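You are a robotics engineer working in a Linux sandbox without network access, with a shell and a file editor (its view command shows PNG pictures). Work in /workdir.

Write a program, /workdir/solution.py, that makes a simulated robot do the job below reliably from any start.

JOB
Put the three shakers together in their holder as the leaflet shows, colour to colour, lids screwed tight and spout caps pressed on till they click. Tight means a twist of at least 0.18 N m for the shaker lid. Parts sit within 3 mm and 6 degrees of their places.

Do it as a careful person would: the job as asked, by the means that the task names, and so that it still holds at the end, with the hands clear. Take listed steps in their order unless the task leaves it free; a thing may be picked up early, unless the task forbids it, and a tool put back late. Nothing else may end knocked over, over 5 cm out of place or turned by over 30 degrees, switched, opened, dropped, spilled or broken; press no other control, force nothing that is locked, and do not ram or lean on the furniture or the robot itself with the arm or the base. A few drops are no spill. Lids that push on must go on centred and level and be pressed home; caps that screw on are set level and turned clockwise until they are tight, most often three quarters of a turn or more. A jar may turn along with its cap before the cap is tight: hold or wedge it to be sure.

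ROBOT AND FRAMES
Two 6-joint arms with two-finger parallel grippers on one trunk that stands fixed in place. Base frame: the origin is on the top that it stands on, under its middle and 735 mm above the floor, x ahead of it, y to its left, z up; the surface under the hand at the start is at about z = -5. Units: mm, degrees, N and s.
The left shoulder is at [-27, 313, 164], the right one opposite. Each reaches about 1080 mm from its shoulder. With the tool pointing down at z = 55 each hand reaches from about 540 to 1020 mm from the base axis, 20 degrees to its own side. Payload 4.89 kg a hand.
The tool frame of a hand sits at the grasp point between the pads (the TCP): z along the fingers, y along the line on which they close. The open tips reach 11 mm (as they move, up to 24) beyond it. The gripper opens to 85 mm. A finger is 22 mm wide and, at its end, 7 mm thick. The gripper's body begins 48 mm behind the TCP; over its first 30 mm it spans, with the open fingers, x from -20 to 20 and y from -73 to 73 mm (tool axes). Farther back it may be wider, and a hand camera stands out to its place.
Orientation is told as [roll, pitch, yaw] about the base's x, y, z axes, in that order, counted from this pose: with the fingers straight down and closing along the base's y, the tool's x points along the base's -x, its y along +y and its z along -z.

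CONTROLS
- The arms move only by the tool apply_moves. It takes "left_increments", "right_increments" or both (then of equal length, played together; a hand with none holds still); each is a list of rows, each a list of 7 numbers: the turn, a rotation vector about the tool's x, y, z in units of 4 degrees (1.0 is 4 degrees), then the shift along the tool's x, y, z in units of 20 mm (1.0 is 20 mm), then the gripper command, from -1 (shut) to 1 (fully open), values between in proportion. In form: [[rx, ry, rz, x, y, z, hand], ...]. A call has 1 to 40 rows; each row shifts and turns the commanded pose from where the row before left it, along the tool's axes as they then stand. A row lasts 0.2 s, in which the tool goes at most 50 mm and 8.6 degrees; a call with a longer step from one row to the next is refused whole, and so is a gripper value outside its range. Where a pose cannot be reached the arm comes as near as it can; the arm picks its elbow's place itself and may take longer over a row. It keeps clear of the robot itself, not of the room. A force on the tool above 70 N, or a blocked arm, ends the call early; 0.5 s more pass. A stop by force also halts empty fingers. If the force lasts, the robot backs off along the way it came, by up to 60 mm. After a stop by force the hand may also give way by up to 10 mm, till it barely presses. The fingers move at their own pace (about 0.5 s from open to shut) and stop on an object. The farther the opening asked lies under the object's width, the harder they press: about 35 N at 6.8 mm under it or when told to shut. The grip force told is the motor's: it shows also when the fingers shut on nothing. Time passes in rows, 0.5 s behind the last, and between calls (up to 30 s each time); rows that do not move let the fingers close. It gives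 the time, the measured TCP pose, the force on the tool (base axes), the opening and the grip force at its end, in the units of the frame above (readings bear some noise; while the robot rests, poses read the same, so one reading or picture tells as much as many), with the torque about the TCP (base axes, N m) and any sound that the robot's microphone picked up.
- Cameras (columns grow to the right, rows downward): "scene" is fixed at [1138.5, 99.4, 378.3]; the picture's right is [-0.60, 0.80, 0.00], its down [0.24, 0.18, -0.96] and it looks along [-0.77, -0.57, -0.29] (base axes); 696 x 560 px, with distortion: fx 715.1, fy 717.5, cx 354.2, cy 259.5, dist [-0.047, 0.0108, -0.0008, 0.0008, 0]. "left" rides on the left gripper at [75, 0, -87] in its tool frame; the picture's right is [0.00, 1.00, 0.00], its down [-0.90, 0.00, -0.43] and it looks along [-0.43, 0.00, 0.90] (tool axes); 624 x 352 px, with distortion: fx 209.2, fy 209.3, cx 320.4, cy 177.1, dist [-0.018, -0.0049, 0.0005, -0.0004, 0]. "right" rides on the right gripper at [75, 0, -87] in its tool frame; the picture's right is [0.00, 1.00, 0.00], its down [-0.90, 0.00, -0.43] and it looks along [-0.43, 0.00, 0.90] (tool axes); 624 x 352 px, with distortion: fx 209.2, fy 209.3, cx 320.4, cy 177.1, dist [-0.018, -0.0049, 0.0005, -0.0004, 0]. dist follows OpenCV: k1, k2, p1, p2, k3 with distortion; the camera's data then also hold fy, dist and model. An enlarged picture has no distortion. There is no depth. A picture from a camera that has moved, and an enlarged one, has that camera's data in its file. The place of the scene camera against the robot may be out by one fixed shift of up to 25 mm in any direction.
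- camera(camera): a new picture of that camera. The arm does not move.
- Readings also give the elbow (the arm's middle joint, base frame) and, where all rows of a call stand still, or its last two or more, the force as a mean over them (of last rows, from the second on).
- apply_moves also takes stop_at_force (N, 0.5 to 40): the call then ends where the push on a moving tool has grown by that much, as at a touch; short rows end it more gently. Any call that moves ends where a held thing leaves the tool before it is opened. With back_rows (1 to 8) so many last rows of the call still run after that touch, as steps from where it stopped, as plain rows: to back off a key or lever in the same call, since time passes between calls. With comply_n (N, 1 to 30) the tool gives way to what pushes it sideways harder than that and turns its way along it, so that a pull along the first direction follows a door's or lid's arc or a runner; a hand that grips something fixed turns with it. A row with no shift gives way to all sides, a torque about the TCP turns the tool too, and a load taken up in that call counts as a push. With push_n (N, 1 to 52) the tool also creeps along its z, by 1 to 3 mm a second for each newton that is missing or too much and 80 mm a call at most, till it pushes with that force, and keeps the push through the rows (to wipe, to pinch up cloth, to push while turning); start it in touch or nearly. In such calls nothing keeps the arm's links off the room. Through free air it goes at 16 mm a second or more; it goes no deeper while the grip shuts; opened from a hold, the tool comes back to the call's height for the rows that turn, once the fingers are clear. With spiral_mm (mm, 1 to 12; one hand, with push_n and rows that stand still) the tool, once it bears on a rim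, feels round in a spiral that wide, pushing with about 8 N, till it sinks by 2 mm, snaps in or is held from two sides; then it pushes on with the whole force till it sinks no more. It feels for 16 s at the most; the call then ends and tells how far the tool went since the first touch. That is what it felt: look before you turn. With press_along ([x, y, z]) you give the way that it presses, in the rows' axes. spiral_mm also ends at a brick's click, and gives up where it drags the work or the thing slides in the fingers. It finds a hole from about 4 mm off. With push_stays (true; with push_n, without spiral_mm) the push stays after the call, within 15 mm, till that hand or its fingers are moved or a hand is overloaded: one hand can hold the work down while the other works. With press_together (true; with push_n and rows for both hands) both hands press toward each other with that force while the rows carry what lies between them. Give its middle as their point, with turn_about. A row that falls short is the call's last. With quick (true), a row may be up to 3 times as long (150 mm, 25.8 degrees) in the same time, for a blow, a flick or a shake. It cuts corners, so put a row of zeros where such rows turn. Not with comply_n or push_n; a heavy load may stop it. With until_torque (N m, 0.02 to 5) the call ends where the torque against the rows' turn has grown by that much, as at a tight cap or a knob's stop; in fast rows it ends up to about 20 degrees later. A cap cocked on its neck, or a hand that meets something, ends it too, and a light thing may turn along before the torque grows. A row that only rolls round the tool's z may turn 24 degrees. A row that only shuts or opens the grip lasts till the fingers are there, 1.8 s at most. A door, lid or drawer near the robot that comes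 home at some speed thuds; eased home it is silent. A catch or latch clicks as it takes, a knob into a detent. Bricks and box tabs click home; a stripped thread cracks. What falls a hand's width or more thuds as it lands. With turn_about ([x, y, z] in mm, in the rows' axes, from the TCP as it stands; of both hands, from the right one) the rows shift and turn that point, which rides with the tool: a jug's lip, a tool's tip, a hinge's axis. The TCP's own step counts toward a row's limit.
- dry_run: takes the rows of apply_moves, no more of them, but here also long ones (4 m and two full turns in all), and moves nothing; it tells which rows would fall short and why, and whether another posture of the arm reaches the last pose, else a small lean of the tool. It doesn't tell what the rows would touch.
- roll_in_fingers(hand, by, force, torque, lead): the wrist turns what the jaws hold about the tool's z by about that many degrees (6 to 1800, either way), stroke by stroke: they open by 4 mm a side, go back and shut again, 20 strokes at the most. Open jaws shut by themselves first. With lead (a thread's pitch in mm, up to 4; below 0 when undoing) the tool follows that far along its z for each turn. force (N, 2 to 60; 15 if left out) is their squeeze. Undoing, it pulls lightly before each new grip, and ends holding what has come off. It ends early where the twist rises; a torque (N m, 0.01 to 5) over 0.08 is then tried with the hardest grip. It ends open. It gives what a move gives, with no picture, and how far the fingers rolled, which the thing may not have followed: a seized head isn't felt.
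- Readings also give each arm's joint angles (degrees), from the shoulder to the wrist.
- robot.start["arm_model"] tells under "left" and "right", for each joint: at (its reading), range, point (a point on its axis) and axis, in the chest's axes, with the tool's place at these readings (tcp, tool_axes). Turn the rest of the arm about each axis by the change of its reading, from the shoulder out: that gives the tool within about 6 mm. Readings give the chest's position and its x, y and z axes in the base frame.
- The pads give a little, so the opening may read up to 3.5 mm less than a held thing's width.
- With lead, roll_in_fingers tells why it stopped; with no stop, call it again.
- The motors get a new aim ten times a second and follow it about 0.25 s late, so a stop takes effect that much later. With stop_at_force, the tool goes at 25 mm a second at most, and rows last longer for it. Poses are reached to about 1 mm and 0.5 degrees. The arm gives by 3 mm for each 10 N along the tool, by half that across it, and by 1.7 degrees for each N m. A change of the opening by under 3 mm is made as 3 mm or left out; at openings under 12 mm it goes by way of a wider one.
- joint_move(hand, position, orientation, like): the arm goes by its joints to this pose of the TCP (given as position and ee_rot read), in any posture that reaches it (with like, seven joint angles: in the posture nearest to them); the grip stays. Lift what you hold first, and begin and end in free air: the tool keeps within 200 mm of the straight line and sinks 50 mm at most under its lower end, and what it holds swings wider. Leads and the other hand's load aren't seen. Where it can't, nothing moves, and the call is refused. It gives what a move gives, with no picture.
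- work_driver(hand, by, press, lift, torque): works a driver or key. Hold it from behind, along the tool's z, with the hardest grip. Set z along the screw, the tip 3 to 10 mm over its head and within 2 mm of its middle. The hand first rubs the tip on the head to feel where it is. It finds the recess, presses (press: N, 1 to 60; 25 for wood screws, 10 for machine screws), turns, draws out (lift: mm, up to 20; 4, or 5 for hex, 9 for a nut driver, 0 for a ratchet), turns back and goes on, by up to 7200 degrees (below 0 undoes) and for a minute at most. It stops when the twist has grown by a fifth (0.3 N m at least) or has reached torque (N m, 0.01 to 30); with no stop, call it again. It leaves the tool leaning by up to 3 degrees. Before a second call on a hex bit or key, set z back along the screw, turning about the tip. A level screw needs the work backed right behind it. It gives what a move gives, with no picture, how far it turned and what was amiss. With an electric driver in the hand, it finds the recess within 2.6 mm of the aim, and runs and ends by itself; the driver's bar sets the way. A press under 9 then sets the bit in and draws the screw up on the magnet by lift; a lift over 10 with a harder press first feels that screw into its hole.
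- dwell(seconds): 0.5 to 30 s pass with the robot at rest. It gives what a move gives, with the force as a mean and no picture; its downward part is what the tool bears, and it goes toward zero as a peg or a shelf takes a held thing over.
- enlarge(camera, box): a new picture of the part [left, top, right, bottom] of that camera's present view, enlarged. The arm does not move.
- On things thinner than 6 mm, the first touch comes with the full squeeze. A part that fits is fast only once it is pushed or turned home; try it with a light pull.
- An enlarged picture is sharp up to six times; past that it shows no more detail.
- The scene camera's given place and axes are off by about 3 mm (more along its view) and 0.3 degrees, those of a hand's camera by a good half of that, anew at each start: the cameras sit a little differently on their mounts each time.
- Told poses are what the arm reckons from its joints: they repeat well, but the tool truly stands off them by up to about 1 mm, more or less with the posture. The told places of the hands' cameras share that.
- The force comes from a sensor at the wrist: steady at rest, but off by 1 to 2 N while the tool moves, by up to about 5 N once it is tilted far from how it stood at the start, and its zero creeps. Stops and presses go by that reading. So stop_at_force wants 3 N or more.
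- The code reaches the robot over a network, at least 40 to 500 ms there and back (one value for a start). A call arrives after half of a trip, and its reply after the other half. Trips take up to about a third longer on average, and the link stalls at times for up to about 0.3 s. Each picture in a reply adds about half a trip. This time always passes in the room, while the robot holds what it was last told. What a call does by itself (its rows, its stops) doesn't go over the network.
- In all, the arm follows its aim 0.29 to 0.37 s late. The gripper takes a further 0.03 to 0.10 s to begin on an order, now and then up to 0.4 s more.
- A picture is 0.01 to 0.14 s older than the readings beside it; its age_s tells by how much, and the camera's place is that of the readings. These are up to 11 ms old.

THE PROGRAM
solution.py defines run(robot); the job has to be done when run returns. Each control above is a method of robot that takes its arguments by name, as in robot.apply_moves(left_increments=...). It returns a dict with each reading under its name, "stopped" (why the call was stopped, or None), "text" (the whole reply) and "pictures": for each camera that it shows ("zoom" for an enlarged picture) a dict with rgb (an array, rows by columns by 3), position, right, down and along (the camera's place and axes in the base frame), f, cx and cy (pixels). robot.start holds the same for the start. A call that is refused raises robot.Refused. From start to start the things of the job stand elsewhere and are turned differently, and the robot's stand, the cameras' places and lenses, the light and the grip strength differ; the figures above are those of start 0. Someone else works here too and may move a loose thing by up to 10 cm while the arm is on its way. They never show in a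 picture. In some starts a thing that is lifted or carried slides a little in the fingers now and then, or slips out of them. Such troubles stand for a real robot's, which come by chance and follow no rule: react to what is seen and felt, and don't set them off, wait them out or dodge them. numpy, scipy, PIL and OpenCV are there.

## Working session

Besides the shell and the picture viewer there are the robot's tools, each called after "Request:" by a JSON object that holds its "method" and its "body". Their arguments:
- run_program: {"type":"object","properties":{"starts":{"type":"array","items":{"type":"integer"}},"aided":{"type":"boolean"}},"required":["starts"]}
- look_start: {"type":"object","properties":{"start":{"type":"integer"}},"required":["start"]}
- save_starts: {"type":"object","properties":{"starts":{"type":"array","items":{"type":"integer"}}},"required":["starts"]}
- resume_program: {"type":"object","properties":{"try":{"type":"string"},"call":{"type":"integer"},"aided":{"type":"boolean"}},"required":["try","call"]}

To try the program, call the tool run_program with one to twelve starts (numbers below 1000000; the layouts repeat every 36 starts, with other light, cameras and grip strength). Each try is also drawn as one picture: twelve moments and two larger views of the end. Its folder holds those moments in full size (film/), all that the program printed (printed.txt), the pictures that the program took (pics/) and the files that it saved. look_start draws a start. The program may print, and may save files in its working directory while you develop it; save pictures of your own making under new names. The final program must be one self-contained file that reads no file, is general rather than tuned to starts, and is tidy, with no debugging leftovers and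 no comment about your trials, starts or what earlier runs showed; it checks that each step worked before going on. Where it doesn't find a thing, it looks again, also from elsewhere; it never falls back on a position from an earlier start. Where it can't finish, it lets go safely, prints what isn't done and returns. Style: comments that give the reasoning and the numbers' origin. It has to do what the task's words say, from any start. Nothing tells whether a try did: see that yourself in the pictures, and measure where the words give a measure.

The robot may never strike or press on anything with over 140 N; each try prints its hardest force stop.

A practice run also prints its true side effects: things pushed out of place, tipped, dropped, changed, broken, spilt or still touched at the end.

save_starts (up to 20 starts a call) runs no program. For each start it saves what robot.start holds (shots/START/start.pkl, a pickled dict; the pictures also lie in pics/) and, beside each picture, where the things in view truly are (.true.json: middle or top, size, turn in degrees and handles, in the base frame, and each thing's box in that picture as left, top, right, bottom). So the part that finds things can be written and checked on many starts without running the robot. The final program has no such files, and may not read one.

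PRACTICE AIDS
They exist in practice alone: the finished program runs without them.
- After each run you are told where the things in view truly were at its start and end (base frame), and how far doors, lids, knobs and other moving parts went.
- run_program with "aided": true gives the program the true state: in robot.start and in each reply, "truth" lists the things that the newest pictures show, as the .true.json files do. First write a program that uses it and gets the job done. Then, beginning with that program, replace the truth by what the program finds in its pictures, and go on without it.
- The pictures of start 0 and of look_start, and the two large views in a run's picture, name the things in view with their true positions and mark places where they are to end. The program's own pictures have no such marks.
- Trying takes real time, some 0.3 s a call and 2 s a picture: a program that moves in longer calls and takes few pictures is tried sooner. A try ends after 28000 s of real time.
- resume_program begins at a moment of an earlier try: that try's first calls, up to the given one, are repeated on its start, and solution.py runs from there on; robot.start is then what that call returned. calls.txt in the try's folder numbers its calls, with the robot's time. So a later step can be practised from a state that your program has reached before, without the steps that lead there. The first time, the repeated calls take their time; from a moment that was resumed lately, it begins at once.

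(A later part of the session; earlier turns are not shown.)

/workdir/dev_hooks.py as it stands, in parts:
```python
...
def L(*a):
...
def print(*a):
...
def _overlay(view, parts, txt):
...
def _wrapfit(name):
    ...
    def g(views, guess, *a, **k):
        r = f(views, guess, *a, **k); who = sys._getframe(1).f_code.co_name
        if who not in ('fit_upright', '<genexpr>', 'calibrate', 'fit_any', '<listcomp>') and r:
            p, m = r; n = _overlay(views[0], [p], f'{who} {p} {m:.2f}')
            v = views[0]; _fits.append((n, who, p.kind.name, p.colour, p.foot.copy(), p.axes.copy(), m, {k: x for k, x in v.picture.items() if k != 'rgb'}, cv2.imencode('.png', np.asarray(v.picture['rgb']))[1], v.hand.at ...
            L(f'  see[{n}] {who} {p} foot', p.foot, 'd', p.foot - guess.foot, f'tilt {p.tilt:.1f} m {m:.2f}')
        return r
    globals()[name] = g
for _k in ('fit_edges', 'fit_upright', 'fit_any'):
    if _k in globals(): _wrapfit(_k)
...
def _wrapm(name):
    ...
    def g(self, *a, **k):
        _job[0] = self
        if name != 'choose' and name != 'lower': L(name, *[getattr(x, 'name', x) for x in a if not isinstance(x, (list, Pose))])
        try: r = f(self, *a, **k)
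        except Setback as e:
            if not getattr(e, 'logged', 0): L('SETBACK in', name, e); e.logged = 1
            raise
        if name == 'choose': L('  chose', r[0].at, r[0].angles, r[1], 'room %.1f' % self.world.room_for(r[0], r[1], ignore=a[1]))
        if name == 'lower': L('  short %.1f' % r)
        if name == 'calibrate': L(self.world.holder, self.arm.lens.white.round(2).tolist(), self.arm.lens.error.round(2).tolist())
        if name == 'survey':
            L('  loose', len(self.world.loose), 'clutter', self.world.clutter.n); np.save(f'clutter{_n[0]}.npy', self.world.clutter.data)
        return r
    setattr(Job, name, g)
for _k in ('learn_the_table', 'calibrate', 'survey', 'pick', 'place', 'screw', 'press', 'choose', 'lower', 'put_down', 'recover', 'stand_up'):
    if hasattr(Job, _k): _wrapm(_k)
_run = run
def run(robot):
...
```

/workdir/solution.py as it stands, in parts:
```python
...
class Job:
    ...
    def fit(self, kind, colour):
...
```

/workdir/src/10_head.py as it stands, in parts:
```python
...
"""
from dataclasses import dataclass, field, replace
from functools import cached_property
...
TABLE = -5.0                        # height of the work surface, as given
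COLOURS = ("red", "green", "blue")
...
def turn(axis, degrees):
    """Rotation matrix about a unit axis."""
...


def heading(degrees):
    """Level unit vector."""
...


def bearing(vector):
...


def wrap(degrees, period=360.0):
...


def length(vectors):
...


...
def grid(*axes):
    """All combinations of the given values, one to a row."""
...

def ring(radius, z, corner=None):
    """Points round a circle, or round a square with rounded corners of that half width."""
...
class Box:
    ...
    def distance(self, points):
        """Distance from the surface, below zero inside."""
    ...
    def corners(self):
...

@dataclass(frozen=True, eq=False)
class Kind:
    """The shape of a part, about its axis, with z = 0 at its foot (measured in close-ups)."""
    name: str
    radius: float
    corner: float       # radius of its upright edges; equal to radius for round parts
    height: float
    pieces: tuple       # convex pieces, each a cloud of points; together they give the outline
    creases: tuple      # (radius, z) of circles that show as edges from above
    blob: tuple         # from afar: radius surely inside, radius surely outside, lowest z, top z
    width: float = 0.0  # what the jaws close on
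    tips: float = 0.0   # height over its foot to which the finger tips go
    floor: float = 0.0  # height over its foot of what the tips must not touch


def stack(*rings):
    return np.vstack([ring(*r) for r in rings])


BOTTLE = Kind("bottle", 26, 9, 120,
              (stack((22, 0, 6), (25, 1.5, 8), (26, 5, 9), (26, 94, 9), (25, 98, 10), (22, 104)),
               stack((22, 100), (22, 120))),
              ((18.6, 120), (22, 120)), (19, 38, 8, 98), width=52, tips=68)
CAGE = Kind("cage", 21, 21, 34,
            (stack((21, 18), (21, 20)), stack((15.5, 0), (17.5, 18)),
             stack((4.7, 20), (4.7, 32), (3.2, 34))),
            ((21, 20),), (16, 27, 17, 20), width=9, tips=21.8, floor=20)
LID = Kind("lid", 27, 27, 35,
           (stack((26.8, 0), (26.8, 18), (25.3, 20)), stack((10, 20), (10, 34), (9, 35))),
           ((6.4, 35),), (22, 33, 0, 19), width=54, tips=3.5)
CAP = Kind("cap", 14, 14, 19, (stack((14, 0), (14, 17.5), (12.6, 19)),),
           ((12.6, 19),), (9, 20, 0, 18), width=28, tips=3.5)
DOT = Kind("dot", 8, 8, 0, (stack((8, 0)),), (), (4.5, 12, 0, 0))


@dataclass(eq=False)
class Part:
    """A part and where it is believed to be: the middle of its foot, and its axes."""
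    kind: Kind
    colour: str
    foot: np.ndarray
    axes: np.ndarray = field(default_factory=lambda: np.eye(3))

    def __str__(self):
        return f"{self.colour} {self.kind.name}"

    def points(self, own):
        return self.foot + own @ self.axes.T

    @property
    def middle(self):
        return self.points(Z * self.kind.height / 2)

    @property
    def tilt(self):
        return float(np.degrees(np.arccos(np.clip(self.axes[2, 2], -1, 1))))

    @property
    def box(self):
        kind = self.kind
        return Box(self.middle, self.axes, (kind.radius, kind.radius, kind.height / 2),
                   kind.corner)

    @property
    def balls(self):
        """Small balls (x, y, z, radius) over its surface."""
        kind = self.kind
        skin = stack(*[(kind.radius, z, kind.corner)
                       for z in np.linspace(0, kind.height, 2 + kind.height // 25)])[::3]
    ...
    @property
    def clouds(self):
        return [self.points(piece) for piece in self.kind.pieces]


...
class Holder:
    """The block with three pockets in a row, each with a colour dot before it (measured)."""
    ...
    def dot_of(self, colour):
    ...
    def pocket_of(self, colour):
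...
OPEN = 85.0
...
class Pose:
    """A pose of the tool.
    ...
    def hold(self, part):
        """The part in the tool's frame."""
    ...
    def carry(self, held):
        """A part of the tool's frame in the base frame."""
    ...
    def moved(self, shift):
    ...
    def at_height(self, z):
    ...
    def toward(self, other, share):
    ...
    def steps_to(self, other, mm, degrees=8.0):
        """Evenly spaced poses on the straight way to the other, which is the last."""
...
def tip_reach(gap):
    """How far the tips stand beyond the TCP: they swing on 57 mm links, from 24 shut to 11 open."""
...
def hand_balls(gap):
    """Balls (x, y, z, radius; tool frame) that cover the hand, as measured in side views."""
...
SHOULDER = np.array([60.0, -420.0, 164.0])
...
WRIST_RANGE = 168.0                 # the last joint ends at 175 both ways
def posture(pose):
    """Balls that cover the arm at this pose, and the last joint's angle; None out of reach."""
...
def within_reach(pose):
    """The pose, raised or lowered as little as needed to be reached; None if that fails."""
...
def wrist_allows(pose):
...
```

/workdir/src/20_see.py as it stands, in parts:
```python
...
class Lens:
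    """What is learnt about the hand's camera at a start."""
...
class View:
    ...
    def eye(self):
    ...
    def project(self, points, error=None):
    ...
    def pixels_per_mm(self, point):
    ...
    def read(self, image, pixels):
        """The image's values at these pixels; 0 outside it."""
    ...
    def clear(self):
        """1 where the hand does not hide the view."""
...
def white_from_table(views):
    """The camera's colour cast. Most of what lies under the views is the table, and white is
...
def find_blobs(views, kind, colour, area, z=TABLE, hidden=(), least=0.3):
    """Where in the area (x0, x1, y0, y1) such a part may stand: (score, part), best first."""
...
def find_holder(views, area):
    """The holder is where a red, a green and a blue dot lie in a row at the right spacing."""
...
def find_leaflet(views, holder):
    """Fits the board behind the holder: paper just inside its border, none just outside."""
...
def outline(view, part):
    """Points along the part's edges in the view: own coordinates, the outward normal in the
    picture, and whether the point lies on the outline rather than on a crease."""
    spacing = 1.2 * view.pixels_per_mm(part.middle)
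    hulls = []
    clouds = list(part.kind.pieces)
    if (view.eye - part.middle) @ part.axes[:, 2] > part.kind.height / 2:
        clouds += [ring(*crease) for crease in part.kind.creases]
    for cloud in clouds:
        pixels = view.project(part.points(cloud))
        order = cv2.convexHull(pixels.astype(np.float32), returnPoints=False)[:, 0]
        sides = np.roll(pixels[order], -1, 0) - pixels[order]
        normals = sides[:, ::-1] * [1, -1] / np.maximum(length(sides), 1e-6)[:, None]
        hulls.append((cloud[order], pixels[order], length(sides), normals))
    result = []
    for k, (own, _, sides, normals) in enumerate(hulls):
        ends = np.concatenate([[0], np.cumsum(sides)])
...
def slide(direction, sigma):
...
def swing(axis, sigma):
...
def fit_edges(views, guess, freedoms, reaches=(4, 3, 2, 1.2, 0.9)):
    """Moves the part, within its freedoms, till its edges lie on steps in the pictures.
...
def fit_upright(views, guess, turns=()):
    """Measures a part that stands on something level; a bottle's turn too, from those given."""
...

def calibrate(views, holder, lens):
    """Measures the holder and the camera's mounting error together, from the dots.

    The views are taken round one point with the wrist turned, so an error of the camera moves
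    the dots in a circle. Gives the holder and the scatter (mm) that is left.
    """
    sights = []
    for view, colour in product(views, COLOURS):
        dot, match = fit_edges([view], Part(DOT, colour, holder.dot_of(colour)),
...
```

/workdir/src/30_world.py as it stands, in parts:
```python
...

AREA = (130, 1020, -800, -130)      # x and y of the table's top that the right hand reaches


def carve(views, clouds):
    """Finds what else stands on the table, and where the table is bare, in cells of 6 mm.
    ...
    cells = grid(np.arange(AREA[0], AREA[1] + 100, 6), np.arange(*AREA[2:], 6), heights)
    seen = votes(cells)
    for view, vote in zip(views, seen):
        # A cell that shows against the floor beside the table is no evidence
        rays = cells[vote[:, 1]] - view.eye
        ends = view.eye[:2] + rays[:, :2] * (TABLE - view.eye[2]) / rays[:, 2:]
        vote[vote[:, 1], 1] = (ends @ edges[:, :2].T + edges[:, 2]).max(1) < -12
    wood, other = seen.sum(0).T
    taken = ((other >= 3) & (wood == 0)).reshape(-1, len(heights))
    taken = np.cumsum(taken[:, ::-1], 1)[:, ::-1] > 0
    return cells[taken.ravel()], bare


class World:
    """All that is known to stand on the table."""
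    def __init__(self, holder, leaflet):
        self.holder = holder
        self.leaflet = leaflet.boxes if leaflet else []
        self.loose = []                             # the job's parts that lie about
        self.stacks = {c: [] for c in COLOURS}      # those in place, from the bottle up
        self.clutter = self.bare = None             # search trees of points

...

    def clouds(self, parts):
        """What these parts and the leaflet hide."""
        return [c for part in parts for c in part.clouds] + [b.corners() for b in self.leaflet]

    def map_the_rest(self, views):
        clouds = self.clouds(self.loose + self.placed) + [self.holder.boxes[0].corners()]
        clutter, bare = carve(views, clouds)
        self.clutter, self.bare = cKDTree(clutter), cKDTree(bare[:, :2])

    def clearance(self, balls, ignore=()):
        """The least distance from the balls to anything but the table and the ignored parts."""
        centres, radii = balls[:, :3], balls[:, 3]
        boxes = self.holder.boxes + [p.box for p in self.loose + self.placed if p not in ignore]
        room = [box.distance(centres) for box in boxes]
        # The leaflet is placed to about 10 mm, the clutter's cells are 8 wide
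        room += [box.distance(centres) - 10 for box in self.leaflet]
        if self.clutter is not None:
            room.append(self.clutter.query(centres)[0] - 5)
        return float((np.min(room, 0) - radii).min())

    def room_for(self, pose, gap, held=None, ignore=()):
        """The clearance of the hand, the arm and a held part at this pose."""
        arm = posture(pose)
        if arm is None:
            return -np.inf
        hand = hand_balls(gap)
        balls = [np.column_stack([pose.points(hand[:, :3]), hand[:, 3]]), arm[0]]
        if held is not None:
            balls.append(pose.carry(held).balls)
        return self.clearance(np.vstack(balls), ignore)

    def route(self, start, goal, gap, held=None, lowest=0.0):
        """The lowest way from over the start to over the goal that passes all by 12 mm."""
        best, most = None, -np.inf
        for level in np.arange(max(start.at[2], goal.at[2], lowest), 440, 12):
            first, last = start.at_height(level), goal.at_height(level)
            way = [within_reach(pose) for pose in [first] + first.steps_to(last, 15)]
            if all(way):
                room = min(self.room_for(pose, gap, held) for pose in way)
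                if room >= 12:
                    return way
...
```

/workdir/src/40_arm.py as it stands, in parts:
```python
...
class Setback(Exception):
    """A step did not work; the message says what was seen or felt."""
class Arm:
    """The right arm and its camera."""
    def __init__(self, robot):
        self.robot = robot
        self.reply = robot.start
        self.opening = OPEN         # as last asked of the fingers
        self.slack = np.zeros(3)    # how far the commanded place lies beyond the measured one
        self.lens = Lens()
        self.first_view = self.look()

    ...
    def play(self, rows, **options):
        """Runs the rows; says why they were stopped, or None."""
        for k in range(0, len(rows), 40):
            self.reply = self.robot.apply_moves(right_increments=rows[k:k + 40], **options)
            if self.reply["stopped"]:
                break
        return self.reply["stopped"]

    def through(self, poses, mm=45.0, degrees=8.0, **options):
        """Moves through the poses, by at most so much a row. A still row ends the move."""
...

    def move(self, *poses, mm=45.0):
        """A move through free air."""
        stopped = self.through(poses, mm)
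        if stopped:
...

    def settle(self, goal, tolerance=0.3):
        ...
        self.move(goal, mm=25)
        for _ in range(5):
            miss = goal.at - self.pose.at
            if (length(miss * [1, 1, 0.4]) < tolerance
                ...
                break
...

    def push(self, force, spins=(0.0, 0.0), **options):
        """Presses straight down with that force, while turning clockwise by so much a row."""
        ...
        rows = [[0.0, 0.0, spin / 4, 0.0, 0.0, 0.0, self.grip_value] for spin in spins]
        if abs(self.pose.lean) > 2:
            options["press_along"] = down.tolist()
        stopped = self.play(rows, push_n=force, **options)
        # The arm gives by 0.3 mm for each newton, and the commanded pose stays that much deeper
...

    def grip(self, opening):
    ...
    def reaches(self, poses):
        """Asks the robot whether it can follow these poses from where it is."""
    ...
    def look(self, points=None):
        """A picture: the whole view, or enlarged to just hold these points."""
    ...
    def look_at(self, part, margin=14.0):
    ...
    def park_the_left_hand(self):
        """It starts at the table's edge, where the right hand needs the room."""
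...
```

```bash
cd /workdir && python3 - <<'E'
s=open('src/10_head.py').read()
a=s.index('@dataclass(frozen=True, eq=False)\nclass Kind'); b=s.index('@dataclass(eq=False)\nclass Part')
s=s[:a]+'''@dataclass(frozen=True, eq=False)
class Kind:
    """The shape of a part, about its axis, with z = 0 at its foot (measured in close-ups)."""
    name: str
    radius: float
    corner: float       # radius of its upright edges; equal to radius for round parts
    height: float
    pieces: tuple       # convex pieces, each a cloud of points; together they give the outline
    creases: tuple      # (radius, z) of circles that show as edges; from below if z is 0
    blob: tuple         # from afar: radius surely inside, radius surely outside, lowest z, top z
    width: float = 0.0  # what the jaws close on when it stands upright
    tips: float = 0.0   # height over its foot to which the finger tips then go
    waist: float = 0.0  # height over its foot at which it is taken when it has fallen over


def stack(*rings):
    return np.vstack([ring(*r) for r in rings])


BOTTLE = Kind("bottle", 26, 9.5, 120,
              (stack((22, 0, 6.5), (25, 1.5, 8.5), (26, 5, 9.5), (26, 95.5, 9.5), (25, 99.5, 10.5),
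                     (21.8, 104)), stack((21.8, 100), (21.8, 120))),
              ((18.5, 120), (21.8, 120)), (19, 38, 8, 98), width=52, tips=68, waist=68)
CAGE = Kind("cage", 21.2, 21.2, 34,
            (stack((21.2, 18), (21.2, 20)), stack((15.5, 0), (17.5, 18)),
             stack((4.7, 20), (4.7, 32), (3.2, 34))),
            ((21.2, 20),), (16, 27, 17, 20), width=9, tips=21.8, waist=18)
LID = Kind("lid", 27, 27, 35,
           (stack((26.5, 0), (26.5, 17.8), (24.5, 19.8)), stack((10, 20), (10, 34.3), (9, 35.3))),
           ((6.35, 35.3), (22.5, 0)), (22, 33, 0, 19), width=54, tips=3.5, waist=9)
CAP = Kind("cap", 14, 14, 19, (stack((13.8, 0), (13.8, 17.5), (12.55, 19)),),
           ((12.55, 19), (10.3, 0)), (9, 20, 0, 18), width=28, tips=3.5, waist=9.5)
DOT = Kind("dot", 8, 8, 0, (stack((8, 0)),), (), (4.5, 12, 0, 0))
KINDS = (BOTTLE, CAGE, LID, CAP)    # in the leaflet's order


'''+s[b:]
s=s.replace('''    axes: np.ndarray = field(default_factory=lambda: np.eye(3))

    def __str__''','''    axes: np.ndarray = field(default_factory=lambda: np.eye(3))
    home: bool = False      # in its place, and screwed tight or clicked on if that is needed

    def __str__''')
s=s.replace('''    @property
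    def box(self):
        kind = self.kind''','''    @property
    def upright(self):
        return self.tilt < 1

    @property
    def width(self):
        """What the jaws close on."""
        return self.kind.width if self.upright else 2 * self.kind.radius

    @property
    def box(self):
        kind = self.kind''')
open('src/10_head.py','w').write(s)

s=open('src/20_see.py').read()
s=s.replace('''    clouds = list(part.kind.pieces)
    if (view.eye - part.middle) @ part.axes[:, 2] > part.kind.height / 2:
        clouds += [ring(*crease) for crease in part.kind.creases]
    for cloud in clouds:''','''    eye = (view.eye - part.foot) @ part.axes[:, 2]
    creases = [ring(r, z) for r, z in part.kind.creases if (eye > z + 15 if z else eye < -15)]
    for cloud in [*part.kind.pieces, *creases]:''')
a=s.index('def calibrate')
s=s[:a]+'''def fit_held(view, guess):
    """Measures a part in the fingers. It may have slid down, or swung about the pads."""
    across, jaws, along = view.hand.axes.T
    pads = view.hand.points([0, 0, tip_reach(view.gap) - 10])
    fits = []
    for drop, angle in product((0, 5, 10), (0, 7, -7)):
        spin = turn(jaws, angle)
        start = replace(guess, foot=pads + spin @ (guess.foot - pads) - Z * drop,
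                        axes=spin @ guess.axes)
        part, match = fit_edges([view], start, [slide(across, 2), slide(jaws, 0.5),
                                                slide(along, 3), swing(jaws, 2.5)])
        # Of fits that are about as good, the one that has moved least is the likeliest
        fits.append((match - 0.004 * length(part.foot - guess.foot), part, match))
    return max(fits, key=lambda fit: fit[0])[1:]


def middle_of_colour(views, colour, near, radius):
    """The point whose images lie amid the patches of that colour around near."""
    for _ in range(4):
        normal, right = np.zeros((3, 3)), np.zeros(3)
        for view in views:
            way = (near - view.eye) / length(near - view.eye)
            flat = np.eye(3) - np.outer(way, way)
            disc = grid(*[np.linspace(-radius, radius, 41)] * 2) @ np.linalg.svd(flat)[2][:2]
            disc = near + disc[length(disc) < radius]
            weights = view.read(view.mask(colour) * view.clear, view.project(disc)) + 1e-6
            normal += flat
            right += flat @ np.average(disc, 0, weights)
        near = np.linalg.solve(normal + 0.01 * np.eye(3), right + 0.01 * near)
    return near


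def fit_any(views, kind, colour, near):
    """Measures a part that lies any way up, from views of it from several sides."""
    middle = middle_of_colour(views, colour, near, np.hypot(kind.radius, kind.height / 2) + 4)
    shifts = grid(*[(-7.5, -4.5, -1.5, 1.5, 4.5, 7.5)] * 3)
    tried = []
    for tilt in (0, 22, 45, 70, 90, 112, 138, 160, 180):
        count = int(np.sin(np.radians(tilt)) * (48 if kind is BOTTLE else 20)) + 1
        for yaw in np.arange(count) * 360 / count:
            axes = turn(Z, yaw) @ turn(Y, tilt)
            part = Part(kind, colour, middle - axes[:, 2] * kind.height / 2, axes)
            # As from afar: the colour should lie just inside the outline and not just outside
            scores = np.zeros(len(shifts))
            for view in views:
                own, normals, is_outline = outline(view, part)
                moves = view.project(middle + shifts) - view.project(middle)
                pixels = view.project(part.points(own[is_outline][::4])) + moves[:, None]
                out = normals[is_outline][::4] * 2.2 * view.pixels_per_mm(middle)
                mask = view.mask(colour)
                scores += (view.read(mask, pixels - out) - view.read(mask, pixels + out)).mean(1)
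            tried.append((scores.max(), replace(part, foot=part.foot + shifts[scores.argmax()])))
    starts = []
    for _, part in sorted(tried, key=lambda pair: -pair[0]):
        if len(starts) < 7 and all(part.axes[:, 2] @ other.axes[:, 2] < 0.9 for other in starts):
            starts.append(part)
    return max((fit_edges(views, part, [slide(axis, 4) for axis in np.eye(3)]
                          + [swing(axis, 12) for axis in part.axes.T[:3 if kind is BOTTLE else 2]],
                          (6, 4, 3, 2, 1.2, 0.9))
                for part in starts), key=lambda fit: fit[1])


def spout_is_open(view, lid):
    """An open spout shows as a hole far darker than the lid's top."""
    hole, top = (np.median(view.read(view.rgb.max(-1), view.project(lid.points(points))))
                 for points in (ring(3, LID.height), ring(20, 20)))
    return hole < 0.5 * top


'''+s[a:]
open('src/20_see.py','w').write(s)

s=open('src/30_world.py').read()
s=s.replace('''    taken = ((other >= 3) & (wood == 0)).reshape(-1, len(heights))
    taken = np.cumsum''','''    taken = ((other >= 3) & (wood == 0)).reshape(len(np.unique(cells[:, 0])), -1, len(heights))
    # A few lone cells are chance meetings of glare spots; a post of 18 mm fills dozens
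    lumps, _ = ndimage.label(taken, np.ones((3, 3, 3)))
    taken = (taken & (np.bincount(lumps.ravel())[lumps] >= 8)).reshape(-1, len(heights))
    taken = np.cumsum''')
a=s.index('    def clouds(self')
s=s[:a]+'''    def clouds(self, parts):
        """What these parts and the leaflet hide."""
        return [c for part in parts for c in part.clouds] + [b.corners() for b in self.leaflet]

    def progress(self, colour):
        return sum(part.home for part in self.stacks[colour])

    def missing(self):
        """The kinds and colours of the parts whose whereabouts are not known."""
        wanted = [(kind, "white" if kind is CAGE else colour) for colour in COLOURS
                  for kind in KINDS[len(self.stacks[colour]):]]
        for part in self.loose:
            if (part.kind, part.colour) in wanted:
                wanted.remove((part.kind, part.colour))
        return wanted

    def map_the_rest(self, views):
        clouds = self.clouds(self.loose + self.placed) + [self.holder.boxes[0].corners()]
        clutter, bare = carve(views, clouds)
        self.clutter, self.bare = cKDTree(clutter), cKDTree(bare[:, :2])

    def free_spots(self, near):
        """Roomy places on the bare table, in easy reach and well apart, the nearest first."""
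        spots = self.bare.data[::3]
        reach = length(spots - SHOULDER[:2])
        # 113 cells fill a circle of 36 mm; with most of them bare it is not at the table's edge
        spots = spots[(reach > 330) & (reach < 720)
                      & (self.bare.query_ball_point(spots, 36, return_length=True) > 100)]
        room = self.distances(np.column_stack([spots, np.full(len(spots), TABLE + 10)]))
        cost = length(spots - near[:2]) + 8 * np.maximum(80 - room, 0)
        chosen = []
        for spot in spots[room > 40][np.argsort(cost[room > 40])]:
            if all(length(spot - other[:2]) > 70 for other in chosen):
                chosen.append(np.array([*spot, TABLE]))
        return chosen

    def distances(self, points, ignore=()):
        """From each point to the nearest thing but the table and the ignored parts."""
        boxes = self.holder.boxes + [p.box for p in self.loose + self.placed if p not in ignore]
        room = [box.distance(points) for box in boxes]
        # The leaflet is placed to about 10 mm, the clutter to a cell
        room += [box.distance(points) - 10 for box in self.leaflet]
        if self.clutter is not None:
            room.append(self.clutter.query(points, distance_upper_bound=100)[0] - 5)
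        return np.min(room, 0)

    def room_for(self, pose, gap, held=None, ignore=()):
        """The clearance of the hand, the arm and a held part at this pose."""
        arm = posture(pose)
        if arm is None:
            return -np.inf
        hand = hand_balls(gap)
        balls = [np.column_stack([pose.points(hand[:, :3]), hand[:, 3]]), arm[0]]
        if held is not None:
            balls.append(pose.carry(held).balls)
        centres, radii = np.vstack(balls)[:, :3], np.vstack(balls)[:, 3]
        # The pads, whose balls are the small ones, may come down to the table when empty
        over_table = (centres[:, 2] - TABLE - radii)[(radii > 8) | (held is not None)]
        return float(min((self.distances(centres, ignore) - radii).min(), over_table.min()))

    def raised_clear(self, pose, gap, held=None):
        """The pose, raised till all clears by MARGIN or else by as much as it can; or None."""
        best, most, pose = None, 2.0, within_reach(pose)
        while pose and pose.at[2] < 450:
            room = self.room_for(pose, gap, held)
            if room >= MARGIN:
                return pose
            if room > most:
                best, most = pose, room
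            pose = pose.moved(Z * np.clip(MARGIN + 1 - room, 5, 40))
        return best

    def way_through(self, corners, gap, held, lowest):
        """Poses that pass over these corners, no higher than need be; None if there are none."""
        level = max(min(corners[0].at[2], corners[-1].at[2]), lowest)
        flat = [corner.at_height(level) for corner in corners]
        way = flat[:1] + [p for a, b in zip(flat, flat[1:]) for p in a.steps_to(b, 20)]
        for end in (0, -1):
            way[end] = way[end].at_height(max(level, corners[end].at[2]))
        way = [self.raised_clear(pose, gap, held) for pose in way]
        if not all(way):
            return None
        # One hill with no dips, which rises a step early, as the arm cuts corners, and at 1 in 1
        z = ndimage.maximum_filter1d([pose.at[2] for pose in way], 3)
        z = np.minimum(np.maximum.accumulate(z), np.maximum.accumulate(z[::-1])[::-1])
        z = (z - 20 * np.abs(np.subtract.outer(*[np.arange(len(z))] * 2))).max(1)
        return [within_reach(pose.at_height(height)) for pose, height in zip(way, z)]

    def route(self, start, goal, gap, held=None, lowest=0.0):
        """A way from over the start to over the goal. A part is carried round tall things
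        rather than over them where that is not far, so that it has not far to fall."""
        ways = [self.way_through([start, goal], gap, held, lowest)]
        bump = ways[0] and (max(pose.at[2] for pose in ways[0])
                            - max(ways[0][0].at[2], ways[0][-1].at[2], start.at[2] + 55))
        if ways[0] is None or (held and bump > 10):
            aside = heading(bearing(goal.at - start.at) + 90)
            ways += [self.way_through([start, start.toward(goal, share).moved(aside * mm), goal],
                                      gap, held, lowest)
                     for share in (0.25, 0.75) for mm in (-170, -85, 85, 170)]
        floor = min(start.at[2], goal.at[2]) + 20
        return min(filter(None, ways), default=None,
                   key=lambda way: sum(max(pose.at[2] - floor, 20) ** 2 for pose in way))
'''
s=s.replace('''hand reaches

''','''hand reaches
MARGIN = 12.0                       # by which the hand passes things on its way

''',1).replace('''        self.loose = []                             #''','''        self.loose = []                             #''')
open('src/30_world.py','w').write(s)

s=open('src/40_arm.py').read()
s=s.replace('''        self.lens = Lens()
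''','''        self.sounds = []            # what the microphone has picked up
        self.lens = Lens()
''')
s=s.replace('''            if self.reply["stopped"]:
                break''','''            self.sounds += [line for line in self.reply["text"].splitlines() if "heard:" in line]
            if self.reply["stopped"]:
                break''')
a=s.index('    def move(self'); b=s.index('    def push(self')
s=s[:a]+'''    def move(self, *poses, mm=45.0, **options):
        """A move through free air."""
        stopped = self.through(poses, mm, **options)
        if stopped:
            raise Setback("a move was " + stopped.split(";")[0])
        if length(self.pose.at - poses[-1].at) > 8:
            self.slack = poses[-1].at - self.pose.at
            raise Setback("the arm fell short of its aim")

    def feel_to(self, goal):
        """A move among things: slow, and ended by a touch."""
        self.move(goal, mm=5, stop_at_force=6)

    def settle(self, goal, tolerance=0.35):
        """Goes to a near goal and takes out the 0.8 mm or so by which the joints stick."""
        for attempt in range(5):
            miss = [*(goal.at - self.pose.at) * [1, 1, 0.4], *(goal.angles - self.pose.angles) / 2]
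            if length(miss) < tolerance:
                break
            self.move(self.pose.toward(goal, 1.0 if length(miss) > 2 else 0.75), mm=25)

'''+s[b:]
s=s.replace("        for attempt in range(5):\n            miss","        for _ in range(5):\n            miss")
s=s.replace('''        if abs(self.pose.lean) > 2:
            options["press_along"] = down.tolist()
        stopped = self.play(rows, push_n=force, **options)''','''        stopped = self.play(rows, push_n=force, press_along=down.tolist(), **options)''')
open('src/40_arm.py','w').write(s)
E
cat > src/50_job.py <<'E'
# --------------------------------------------------------------------------------------- the job

# Places high over the table from which the camera sees all of the area, and from several sides
LOOKOUTS = [Pose(np.array([x, y, 330.0]), yaw) for x, y, yaw in (
    (590, -620, 0), (340, -590, 0), (340, -280, 0), (600, -280, 0), (820, -300, 0),
    (800, -340, -90), (790, -450, -160), (790, -600, 0), (780, -540, 90))]
OVER_ALL = 165.0    # TCP height at which the tips pass 25 over a bottle, the tallest loose thing
GOOD_MATCH = 0.55   # share of a part's edge that has to be seen where it is expected
MOST_SETBACKS = 7   # on any one step, before that shaker is given up

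# Height of a part's foot over the foot of the part that takes it (measured): when first set on,
# and when home. And how far it then reaches into or over that part.
SET_ON = {CAGE: 102.0, LID: 111.7, CAP: 22.2}
HOME = {CAGE: 102.0, LID: 106.7, CAP: 20.8}
OVERLAP = {BOTTLE: 30.0, CAGE: 18.0, LID: 11.0, CAP: 13.0}
PITCH = 3.0         # of the lid's thread
TIGHT = 0.35        # N m: twice what is asked, and well under the 0.6 at which the pads slip
LEANS = (-40, 52)   # beyond these the camera or the hand's other side meets the table


def lowest_tip(pose, gap):
    return pose.points(grid((-11, 11), [0], [tip_reach(gap)]))[:, 2].min()


def grasp_pose(part, yaw, lean):
    """Where the tool takes a part, with the jaws' line square to the part's axis."""
    kind, pose = part.kind, Pose(np.zeros(3), yaw, lean)
    if part.upright:
        # A leaning pad takes it nearer to its lower corner, to get as much of it as it can
        touch = pose.points([-11 * np.sin(np.radians(lean)), 0, tip_reach(kind.width)])
        pose = pose.moved(part.foot - touch)
        return pose.moved(Z * (part.foot[2] + kind.tips - lowest_tip(pose, kind.width)))
    touch = pose.points([0, 0, tip_reach(part.width) - kind.radius / 2])
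    pose = pose.moved(part.points(Z * kind.waist) - touch)
    ground = np.vstack(part.clouds)[:, 2].min()
    return pose.moved(Z * max(ground + 3 - lowest_tip(pose, part.width), 0))


def righting_lean(held):
    """The lean at which the held part stands upright."""
    axis = held.axes[:, 2]
    return float(np.degrees(np.arctan2(axis[0], -axis[2])))


def place_pose(held, foot, yaw):
    """Where the tool has to be for the held part to stand upright with its foot there."""
    pose = Pose(np.zeros(3), yaw, righting_lean(held))
    return pose.moved(foot - pose.points(held.foot))


def every(step, yaw=0.0):
    """Yaws over all of the wrist's range that differ from this one by multiples of the step."""
    return wrap(yaw, step) + np.arange(-360, 361, step)


def grasps_of(part):
    """Ways to take a part, as (pose, opening, cost)."""
    if part.upright:
        # Upright if it can; the camera sees a held part better from above than from its side
        yaws = every(90, bearing(part.axes[:, 0])) if part.kind is BOTTLE else every(15)
        ways = [(grasp_pose(part, yaw, lean), 0.4 * abs(lean) + 3 * (lean < 0))
                for yaw in yaws for lean in (0, 10, -10, 18, -18, 25, -25, 32, -32)]
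    else:
        # Leaning such that it can then be turned as far toward upright as possible
        round_about = part.kind is not BOTTLE and not 8 < part.tilt < 172
        yaws = every(30 if round_about else 180, bearing(part.axes[:, 2]))
        ways = []
        for yaw, lean in product(yaws, np.linspace(*LEANS, 11)):
            pose = grasp_pose(part, yaw, lean)
            end = righting_lean(pose.hold(part))
            ways.append((pose, 0.3 * abs(end - np.clip(end, *LEANS)) + 0.05 * abs(lean)))
    return [(pose, part.width + 2 * play, cost + extra)
            for pose, cost in ways for play, extra in ((9, 0), (4, 4))]


class Job:
    def __init__(self, robot):
        self.arm = Arm(robot)
        self.world = None
        self.held = None        # the part in the fingers, in the tool's frame
        self.held_gap = 0.0     # the opening with which it was taken

    # ---- moving about

    def travel(self, goal, lowest=OVER_ALL):
        """Up, across and down to the goal; by default over all that someone could have moved."""
        arm, held = self.arm, self.held
        way = self.world.route(arm.pose, goal, arm.gap if held else arm.opening, held, lowest)
        if way is None:
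            raise Setback("there is no clear way")
        # The repeated poses let the arm, which lags, catch up at the corners
        across = way if held else way[::2]
        arm.move(way[0], *across, way[-1], way[-1], goal, mm=30 if held else 48)

    def choose(self, options, ignore):
        """Of (pose, opening, cost), the roomiest for its cost that the arm can get to."""
        arm, world, ranked = self.arm, self.world, []
        now = arm.pose
        for pose, opening, cost in options:
            room = world.room_for(pose, opening, ignore=ignore) if wrist_allows(pose) else 0
            if room > 0:
                ranked.append((min(room, 16) - cost - 0.008 * abs(pose.yaw - now.yaw), pose, opening))
        for _, pose, opening in sorted(ranked, key=lambda option: -option[0])[:40]:
            way = [within_reach(now.toward(pose, share).at_height(OVER_ALL + 40))
                   for share in (0, 0.5, 1)]
            if all(way) and arm.reaches(way + [pose]):
                return pose, opening
        raise Setback("the hand has no room there")

    def overlook(self, point, yaw=0.0, behind=75.0):
        """Takes the camera high over the point and that far to its side, as the reach allows."""
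        spot = (point - SHOULDER + heading(yaw) * (75 - behind)) * [1, 1, 0]
        spot *= np.clip(length(spot), 290, 780) / length(spot)
        pose = Pose(SHOULDER * [1, 1, 0] + spot + Z * 300, yaw)
        self.travel(self.world.raised_clear(pose, OPEN) or pose)

    # ---- looking

    def look_round(self):
        arm, views = self.arm, []
        first = np.argmin([length(pose.at - arm.pose.at) for pose in LOOKOUTS])
        for pose in LOOKOUTS[first:] + LOOKOUTS[:first]:
            if self.world:
                self.travel(pose)
            else:
                arm.move(arm.pose.at_height(max(arm.pose.at[2], pose.at[2])), pose)
            views.append(arm.look())
        return views

    def learn_the_table(self):
        views = []
        for _ in range(2):
            views += self.look_round()
            self.arm.lens.white = white_from_table(views)
            holder = find_holder(views, AREA)
            if holder:
                self.world = World(holder, find_leaflet(views, holder))
                self.survey(views)
                return
        raise Setback("the holder was not found")

    def calibrate(self):
        """Looks at the holder's dots from two heights, with the wrist turned all round."""
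        arm, world = self.arm, self.world
        dots = np.vstack([world.holder.dot_of(c) + ring(22, 0) for c in COLOURS])
        sights = []
        for extra in (0, 30):
            for yaw, height in ((90, 200), (90, 55), (0, 55), (-90, 200), (-90, 55), (-170, 55)):
                pose = Pose(world.holder.dot + Z * (height + extra), yaw)
                self.travel(world.raised_clear(pose, OPEN), 0.0)
                sights.append(arm.look(dots))
            world.holder, scatter = calibrate(sights, world.holder, arm.lens)
            if scatter < 0.4:
                return
        raise Setback("the holder's dots could not be measured")

    def inspect(self, guess):
        """Looks closely at a guess; gives the part if that is what stands upright there."""
        self.overlook(guess.foot)
        view = self.arm.look_at(guess, 30)
        x, y, _ = guess.foot
        again = find_blobs([view], guess.kind, guess.colour, (x - 25, x + 25, y - 25, y + 25))
        part, match = max((fit_upright([view], start, (0, 30, 60))
                           for start in [guess] + [part for _, part in again[:1]]),
                          key=lambda fit: fit[1])
        return part if match > (GOOD_MATCH if part.kind is BOTTLE else 0.7) else None

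    def examine(self, kind, colour, near):
        """Looks at a point from three sides; gives the part if that is what lies there."""
        reach = np.hypot(kind.radius, kind.height / 2) + 20
        views = []
        for yaw in (100, -20, -140):
            self.overlook(near, yaw, 170)
            views.append(self.arm.look(near + reach * np.vstack([np.eye(3), -np.eye(3)])))
        part, match = fit_any(views, kind, colour, near)
        if part.tilt < 6:
            part, _ = fit_upright(views, replace(part, axes=turn(Z, bearing(part.axes[:, 0]))))
        return part if match > GOOD_MATCH else None

    def survey(self, views, fallen=()):
        """Finds the parts that are not in place, and maps the rest of the table.

        Parts of the kinds and colours in fallen may lie any way up, and on other things.
        """
        world = self.world
        before, world.loose = world.loose, []
        hidden = world.clouds(world.placed)
        guesses = [guess for kind, colour in dict.fromkeys(world.missing())
                   for guess in find_blobs(views, kind, colour, AREA, hidden=hidden)]
        for _, guess in sorted(guesses, key=lambda guess: -guess[0]):
            name = (guess.kind, guess.colour)
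            things = world.holder.boxes[:1] + [part.box for part in world.loose]
            if name in world.missing() and min(b.distance(guess.foot + Z * 8) for b in things) > 6:
                known = [part for part in before if (part.kind, part.colour) == name
                         and length(part.foot - guess.foot) < 8]
                part = (known[0] if known else
                        self.examine(*name, guess.middle) if name in fallen else self.inspect(guess))
                world.loose += [part] if part else []
        for name in world.missing() if fallen else ():
            self.find_fallen(views, *name)
        world.map_the_rest(views)

    def find_fallen(self, views, kind, colour):
        """Examines the best patches of the colour that nothing known accounts for."""
        world = self.world
        hidden = world.clouds(world.loose + world.placed)
        hidden += [world.holder.dot_of(c) + ring(10, 0) for c in COLOURS]
        size = min(kind.radius, kind.height / 2)
        lump = replace(kind, blob=(size / 2, np.hypot(kind.radius, kind.height / 2) + 6, 0, 0))
        spots = [spot for z in (TABLE, Holder.TOP, Holder.FLOOR + BOTTLE.height)
                 for spot in find_blobs(views, lump, colour, AREA, z + size, hidden)]
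        for _, spot in sorted(spots, key=lambda spot: -spot[0])[:3]:
            part = self.examine(kind, colour, spot.foot)
            if part:
                world.loose.append(part)
                return

    def measure(self, part, turns=()):
        """Takes a new look at a part that is in view, and notes where it is."""
        view = self.arm.look_at(part)
        seen, match = (fit_upright([view], part, turns) if part.upright else
                       fit_edges([view], part, [slide(X, 3), slide(Y, 3), swing(Z, 4)]))
        if match < GOOD_MATCH - 0.1:
            raise Setback(f"the {part} is not where it was")
        part.foot, part.axes = seen.foot, seen.axes

    def seat_of(self, kind, colour, heights=SET_ON):
        """Where the foot of that part of a shaker goes."""
        if kind is BOTTLE:
            return self.world.holder.pocket_of(colour)
        under = self.world.stacks[colour][KINDS.index(LID if kind is CAP else BOTTLE)]
        return under.points(Z * heights[kind])

    def seen_in_seat(self, kind, colour, heights=SET_ON):
        """Looks at that seat of a shaker; gives the part if it sits there."""
        part = Part(kind, "white" if kind is CAGE else colour, self.seat_of(kind, colour, heights),
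                    turn(Z, self.world.holder.yaw))
        view = self.arm.look_at(part)
        if kind is CAP:     # its edges hardly show against the lid; its height is felt later
            return None if spout_is_open(view, self.world.stacks[colour][2]) else part
        seen, match = fit_edges([view], part, [slide(X, 2), slide(Y, 2), slide(Z, 3),
                                               swing(X, 3), swing(Y, 3)])
        if match < GOOD_MATCH or length(seen.foot - part.foot) > 5.5 or seen.tilt > 6:
            return None
        return fit_upright([view], part)[0]

    def check_shakers(self):
        """Looks at the top of each shaker: is the last part still there, or the next one too?"""
        world = self.world
        for colour, parts in world.stacks.items():
            pose = Pose(world.holder.pocket_of(colour) + Z * 200, world.holder.yaw - 90)
            self.travel(world.raised_clear(pose, OPEN))
            known = len(parts)
            del parts[world.progress(colour):]
            for kind in KINDS[len(parts):][:1]:
                part = self.seen_in_seat(kind, colour)
                if part:
                    part.home = kind in (BOTTLE, CAGE)
                    parts.append(part)
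            while 0 < len(parts) <= known and parts[-1].home and not self.seen_in_seat(
                    parts[-1].kind, colour, HOME):
                parts.pop()

    # ---- taking and putting

    def close_on(self, part):
        arm = self.arm
        arm.grip(0)
        # The pads give, so the opening may read up to 3.5 under the width; a cage tapers by 7
        if not (-4 if part.upright else -9) < arm.gap - part.width < 2:
            gap = arm.gap
            arm.grip(part.width + 16)
            raise Setback(f"the fingers closed to {gap} mm on the {part}")

    def pick(self, part):
        """Takes a part. It is looked at again and again on the way, for it may be moved."""
        arm, kind = self.arm, part.kind
        grasp, arm.opening = self.choose(grasps_of(part), [part])
        planned = replace(part)
        just_over = Z * (np.vstack(part.clouds)[:, 2].max() + 10 - lowest_tip(grasp, part.width))

        def aim():
            turned = 0.0
            if kind is BOTTLE and part.upright:
                turned = wrap(bearing(part.axes[:, 0]) - grasp.yaw, 90)
            if length(part.foot - planned.foot) > 7 or abs(turned) > 8:
                raise Setback(f"the {part} has been moved")
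            return grasp_pose(part, grasp.yaw + turned, grasp.lean)

        high = grasp.at_height(max(OVER_ALL, (grasp.at + just_over)[2]))
        self.travel(within_reach(high))
        self.measure(part, (0, 30, 60))
        arm.feel_to(aim().moved(just_over))
        self.measure(part)
        arm.settle(aim().moved(just_over), 1.0)
        arm.feel_to(aim())
        self.measure(part)
        arm.settle(aim(), 0.8)
        self.close_on(part)
        self.world.loose.remove(part)
        if part.upright:
            part.axes = turn(Z, arm.pose.yaw)       # the pads have squared a bottle to themselves
            seen, match = fit_upright([arm.look_at(part)], part)
            part = seen if match > GOOD_MATCH else part
        self.held, self.held_gap = arm.pose.hold(part), arm.gap

    def still_held(self):
        return self.held is not None and self.arm.gap > self.held_gap - 4

    def measure_held(self):
        if not self.still_held():
            raise Setback(f"the {self.held} has slipped out of the fingers")
        guess = self.arm.pose.carry(self.held)
        view = self.arm.look_at(guess)
        seen, match = fit_held(view, guess)
        if match < GOOD_MATCH - 0.1:
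            raise Setback(f"the {guess} does not show in the fingers as it was taken")
        self.held = view.hand.hold(seen)

    def let_go(self, opening):
        """Opens, and rises till the tips are 12 over the part."""
        arm = self.arm
        top = np.vstack(arm.pose.carry(self.held).clouds)[:, 2].max()
        arm.grip(opening)
        self.held = None
        arm.move(arm.pose.moved(Z * (top + 12 - lowest_tip(arm.pose, opening))), mm=15)

    def put_down(self):
        """Sets the held part on a free bit of table, as nearly upright as the hand can turn it."""
        arm, held = self.arm, self.held
        upright = righting_lean(held)
        options = []
        for rank, spot in enumerate(self.world.free_spots(arm.pose.at)[:5]):
            for yaw, share in product(every(30), (1.0, 0.9, 0.75, 0.0)):
                lean = arm.pose.lean + share * (np.clip(upright, *LEANS) - arm.pose.lean)
                pose = Pose(np.zeros(3), yaw, lean)
                pose = pose.moved(spot - pose.carry(held).middle)
                low = min(np.vstack(pose.carry(held).clouds)[:, 2].min(), lowest_tip(pose, arm.gap))
                options.append((pose.moved(Z * (TABLE - low)), arm.gap + 18,
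                                0.6 * abs(upright - lean) + 2 * rank))
        seat, opening = self.choose(options, [])
        self.travel(seat.moved(Z * 15), 0.0)
        arm.through([seat.moved(-Z * 10)], 3, stop_at_force=4)
        self.let_go(opening)

    def place(self, colour):
        """Carries the held part to the shaker of that colour, sets it on and looks at it."""
        arm, world, kind = self.arm, self.world, self.held.kind
        foot = self.seat_of(kind, colour)
        seat, opening = self.choose(
            [(place_pose(self.held, foot, yaw), kind.width + 2 * play, cost)
             for yaw in every(90 if kind is BOTTLE else 15, world.holder.yaw)
             for play, cost in ((7, 0), (3, 4))], world.stacks[colour])
        just_over = Z * (OVERLAP[kind] + 5)
        stage = seat.moved(just_over)
        if kind in (LID, CAP):      # beside the shaker it does not show against its own colour
            front = world.holder.front
            stage = stage.moved(front * 45 * np.sign((arm.pose.at - foot) @ front))
        self.travel(world.raised_clear(stage, arm.gap, self.held) or stage, 0.0)
        for attempt in range(3):
            self.measure_held()
            seat = place_pose(self.held, foot, seat.yaw)
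            if attempt == 0:
                arm.move(seat.at_height(max(arm.pose.at[2], (seat.at + just_over)[2] + 8)), mm=25)
            arm.settle(seat.moved(just_over))
            if self.lower(seat, feel_round=attempt > 0):
                break
            arm.move(seat.moved(just_over + Z * 10), mm=15)
        else:
            raise Setback(f"the {self.held} does not go into its seat")
        self.let_go(opening)
        part = self.seen_in_seat(kind, colour)
        if part is None:
            raise Setback(f"the {kind.name} does not show in its seat")
        part.home = kind in (BOTTLE, CAGE)
        world.stacks[colour].append(part)

    def lower(self, seat, feel_round):
        """Lowers the held part, giving way sideways; says whether it got to its seat.

        A part that catches on an edge mostly goes on once the push has been eased.
        """
        arm = self.arm
        for push in range(3):
            if push == 2 and feel_round:
                arm.push(10, spiral_mm=4)
            arm.through([arm.pose.at_height(seat.at[2] - 6)], 3, comply_n=3,
                        stop_at_force=12 if self.held.kind is BOTTLE else 5)
            if not self.still_held():
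                raise Setback(f"the {self.held} has slipped out of the fingers")
            if arm.pose.at[2] - seat.at[2] < 3:
                return True
        return False

    # ---- screwing and pressing

    def screw(self, colour):
        """Turns the lid clockwise, a wrist's range at a time, till the twist is TIGHT."""
        arm, lid = self.arm, self.world.stacks[colour][-1]
        arm.opening = opening = LID.width + 14
        grasp = grasp_pose(lid, 0.0, 0.0)
        grasp = replace(grasp, yaw=posture(grasp)[1] + WRIST_RANGE)
        self.travel(grasp.moved(Z * 45))
        arm.settle(grasp.moved(Z * 20), 1.0)
        arm.feel_to(grasp)
        turned = 0.0
        # The thread takes a turn and a half; a lid that spins on has not caught it
        while turned < 1000:
            arm.through([grasp.moved(-Z * PITCH * min(turned, 540) / 360)], degrees=20)
            arm.settle(grasp.moved(-Z * PITCH * min(turned, 540) / 360), 0.6)
            self.close_on(lid)
            tight = self.stroke(8.0 if turned == 0 else 4.0)
            turned += max(grasp.yaw - arm.pose.yaw, 100)
            arm.grip(opening)
            if tight:
                break
        arm.move(arm.pose.moved(Z * 45), mm=15)
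        seen = self.seen_in_seat(LID, colour, HOME)
        if not tight or seen is None:
            raise Setback(f"the {lid} did not screw home")
        lid.foot, lid.home = seen.foot, True

    def stroke(self, spin):
        """Turns the gripped lid by spin degrees a row; says whether it got tight."""
        arm = self.arm
        rest, stopped = arm.twist, None
        while not stopped and arm.wrist < 140:
            stopped = arm.push(6, [spin] * int(min(40, (148 - arm.wrist) / spin)), until_torque=0.12)
        # That stop springs back, so the last degrees go in plain steps: about 0.1 N m each
        for _ in range(12 if stopped else 0):
            arm.through([replace(arm.pose, yaw=arm.pose.yaw - 1.2)])
            if arm.twist - rest >= TIGHT:
                return True
        return False

    def press(self, colour):
        """Presses on the cap's top with the shut finger tips, harder each time, till it clicks."""
        arm, cap = self.arm, self.world.stacks[colour][-1]
        top = cap.points(Z * (CAP.height + tip_reach(0)))
        pose, _ = self.choose([(Pose(top, yaw), 0.0, 0.0) for yaw in every(15)],
                              self.world.stacks[colour])
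        arm.grip(0)
        self.travel(pose.moved(Z * 16))
        arm.settle(pose.moved(Z * 8), 0.8)
        arm.through([pose.moved(-Z * 5)], 2, stop_at_force=4)
        loose_by = arm.pose.at[2] - pose.at[2]
        for force in (20, 32, 42, 52) if abs(loose_by) < 3.5 else ():
            arm.push(force, [0.0] * 6)
            if any("snap" in sound or "click" in sound for sound in arm.sounds):
                cap.home = True
                break
        arm.move(pose.moved(Z * 30), mm=15)
        if not cap.home:
            raise Setback(f"the {cap} did not click on")

    # ---- the whole

    def advance(self, colour):
        """Does the next step on the shaker of that colour."""
        world = self.world
        kind = KINDS[world.progress(colour)]
        if len(world.stacks[colour]) == world.progress(colour):
            self.arm.sounds.clear()
            name = (kind, "white" if kind is CAGE else colour)
            self.in_work = name
            parts = [part for part in world.loose if (part.kind, part.colour) == name]
            if not parts:
                raise Setback(f"the {name[1]} {kind.name} was not found")
            part = min(parts, key=lambda part: (part.upright, length(part.foot - self.arm.pose.at)))
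            upright = part.upright
            self.pick(part)
            if not upright:
                raise Setback(f"the {part} has to be stood up first")
            self.place(colour)
        if kind is LID:
            self.screw(colour)
        if kind is CAP:
            self.press(colour)

    def clear_the_hand(self):
        """Lets go safely of whatever is held, and rises."""
        arm = self.arm
        if self.still_held():
            self.put_down()
        self.held = None
        arm.move(within_reach(arm.pose.at_height(max(arm.pose.at[2], OVER_ALL + 40))))
        arm.grip(OPEN)

    def recover(self):
        """After a setback: empties the hand, and finds out anew where everything is."""
        self.clear_the_hand()
        self.check_shakers()
        self.survey(self.look_round(), [self.in_work])

    def do_all(self):
        self.arm.park_the_left_hand()
        self.learn_the_table()
        self.calibrate()
        world, setbacks, unsure = self.world, Counter(), False
        while True:
            steps = [(world.progress(colour), colour) for colour in COLOURS]
            steps = [step for step in steps
                     if step[0] < len(KINDS) and setbacks[step] < MOST_SETBACKS]
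            if not steps:
                return
            step = min(steps)
            try:
                if unsure:
                    self.recover()
                else:
                    self.advance(step[1])
                unsure = False
            except Setback as why:
                print(f"Setback: {why}")
                setbacks[step] += 1
                unsure = True


def run(robot):
    job = Job(robot)
    try:
        job.do_all()
        job.clear_the_hand()
        job.check_shakers()
        print([job.world.progress(colour) for colour in COLOURS])
    except Setback as why:
        print("Not done:", why)
E
sed -i 's/^from dataclasses import/from collections import Counter\nfrom dataclasses import/' src/10_head.py
python3 - <<'E'
s=open('/workdir/dev_hooks.py').read()
s=s.replace("('fit_upright', '<genexpr>', 'calibrate', 'fit_any', '<listcomp>')","('fit_upright', 'calibrate', 'fit_any', 'fit_held') and (who != '<genexpr>' or name == 'fit_upright')")
s=s.replace("            p, m = r; n = _overlay(views[0],","            views = views if isinstance(views, list) else [views]; guess = guess if isinstance(guess, Part) else r[0]\n            for v in views[1:]: _overlay(v, [r[0]], who)\n            p, m = r; n = _overlay(views[0],")
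s=s.replace("('fit_edges', 'fit_upright', 'fit_any')","('fit_edges', 'fit_upright', 'fit_any', 'fit_held')")
s=s.replace("if name == 'lower': L('  short %.1f' % r)","if name == 'lower': L('  short %.1f' % (self.arm.pose.at[2] - a[0].at[2]), r)\n        if name == 'check_shakers': L('  stacks', [[p.home for p in s] for s in self.world.stacks.values()])")
s=s.replace("'recover', 'stand_up')","'recover', 'check_shakers', 'find_fallen', 'examine')").replace("not isinstance(x, (list, Pose))","not isinstance(x, (list, Pose, float))")
s=s.replace("_run = run","""_route = World.route
def _r(self, start, goal, gap, held=None, lowest=0.0):
    t = _time.process_time(); w = _route(self, start, goal, gap, held, lowest)
    if held and w: L('  route', len(w), 'foot z', [int(p.carry(held).balls[:, 2].min()) for p in w[::2]], 'cpu %.1f' % (_time.process_time() - t))
    return w
World.route = _r
_so = spout_is_open
def spout_is_open(view, lid):
    hole, top = (np.median(view.read(view.rgb.max(-1), view.project(lid.points(points)))) for points in (ring(3, LID.height), ring(20, 20)))
    L('  spout[%d] %.2f' % (_overlay(view, [], 'spout'), hole / top)); return _so(view, lid)
_run = run""")
open('/workdir/dev_hooks.py','w').write(s)
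E
./build.sh dev; python3 -m pyflakes solution.py 2>/dev/null | head; python3 t5.py 'runs/016*' | head -8
```

```text
bottle 13 med [-0.23 -0.2   0.   -0.27 -0.31 -0.32 -0.12] sd [0.19 0.24 0.   0.16 0.28 0.18 0.28]
cage 12 med [-0.05  0.27  0.    0.12  0.2   0.13  0.2   0.12  0.4 ] sd [0.24 0.29 0.   0.27 0.19 0.22 0.17 0.23 0.16]
cap 8 med [-0.35 -0.71  0.   -0.62  0.13 -0.27  0.26 -0.37  0.27] sd [0.36 0.57 0.   0.48 0.21 0.41 0.25 0.33 0.23]
held bottle 14 med [ 0.13  0.23  0.73 -0.39  0.86] sd [0.69 0.45 0.31 0.16 0.07]
held cage 12 med [ 0.49 -0.05 -1.09  0.26  0.84] sd [0.23 0.24 0.3  0.39 0.01]
held cap 8 med [-0.39 -0.08  1.06 -0.39  0.83] sd [0.56 0.13 0.52 0.12 0.1 ]
held lid 9 med [ 0.01 -0.01  0.87 -1.17  0.96] sd [0.22 0.25 0.22 0.18 0.02]
lid 9 med [-0.11 -0.53  0.   -0.34  0.31  0.14  0.17  0.18  0.24] sd [0.28 0.66 0.   0.35 0.18 0.16 0.31 0.2  0.25]
```

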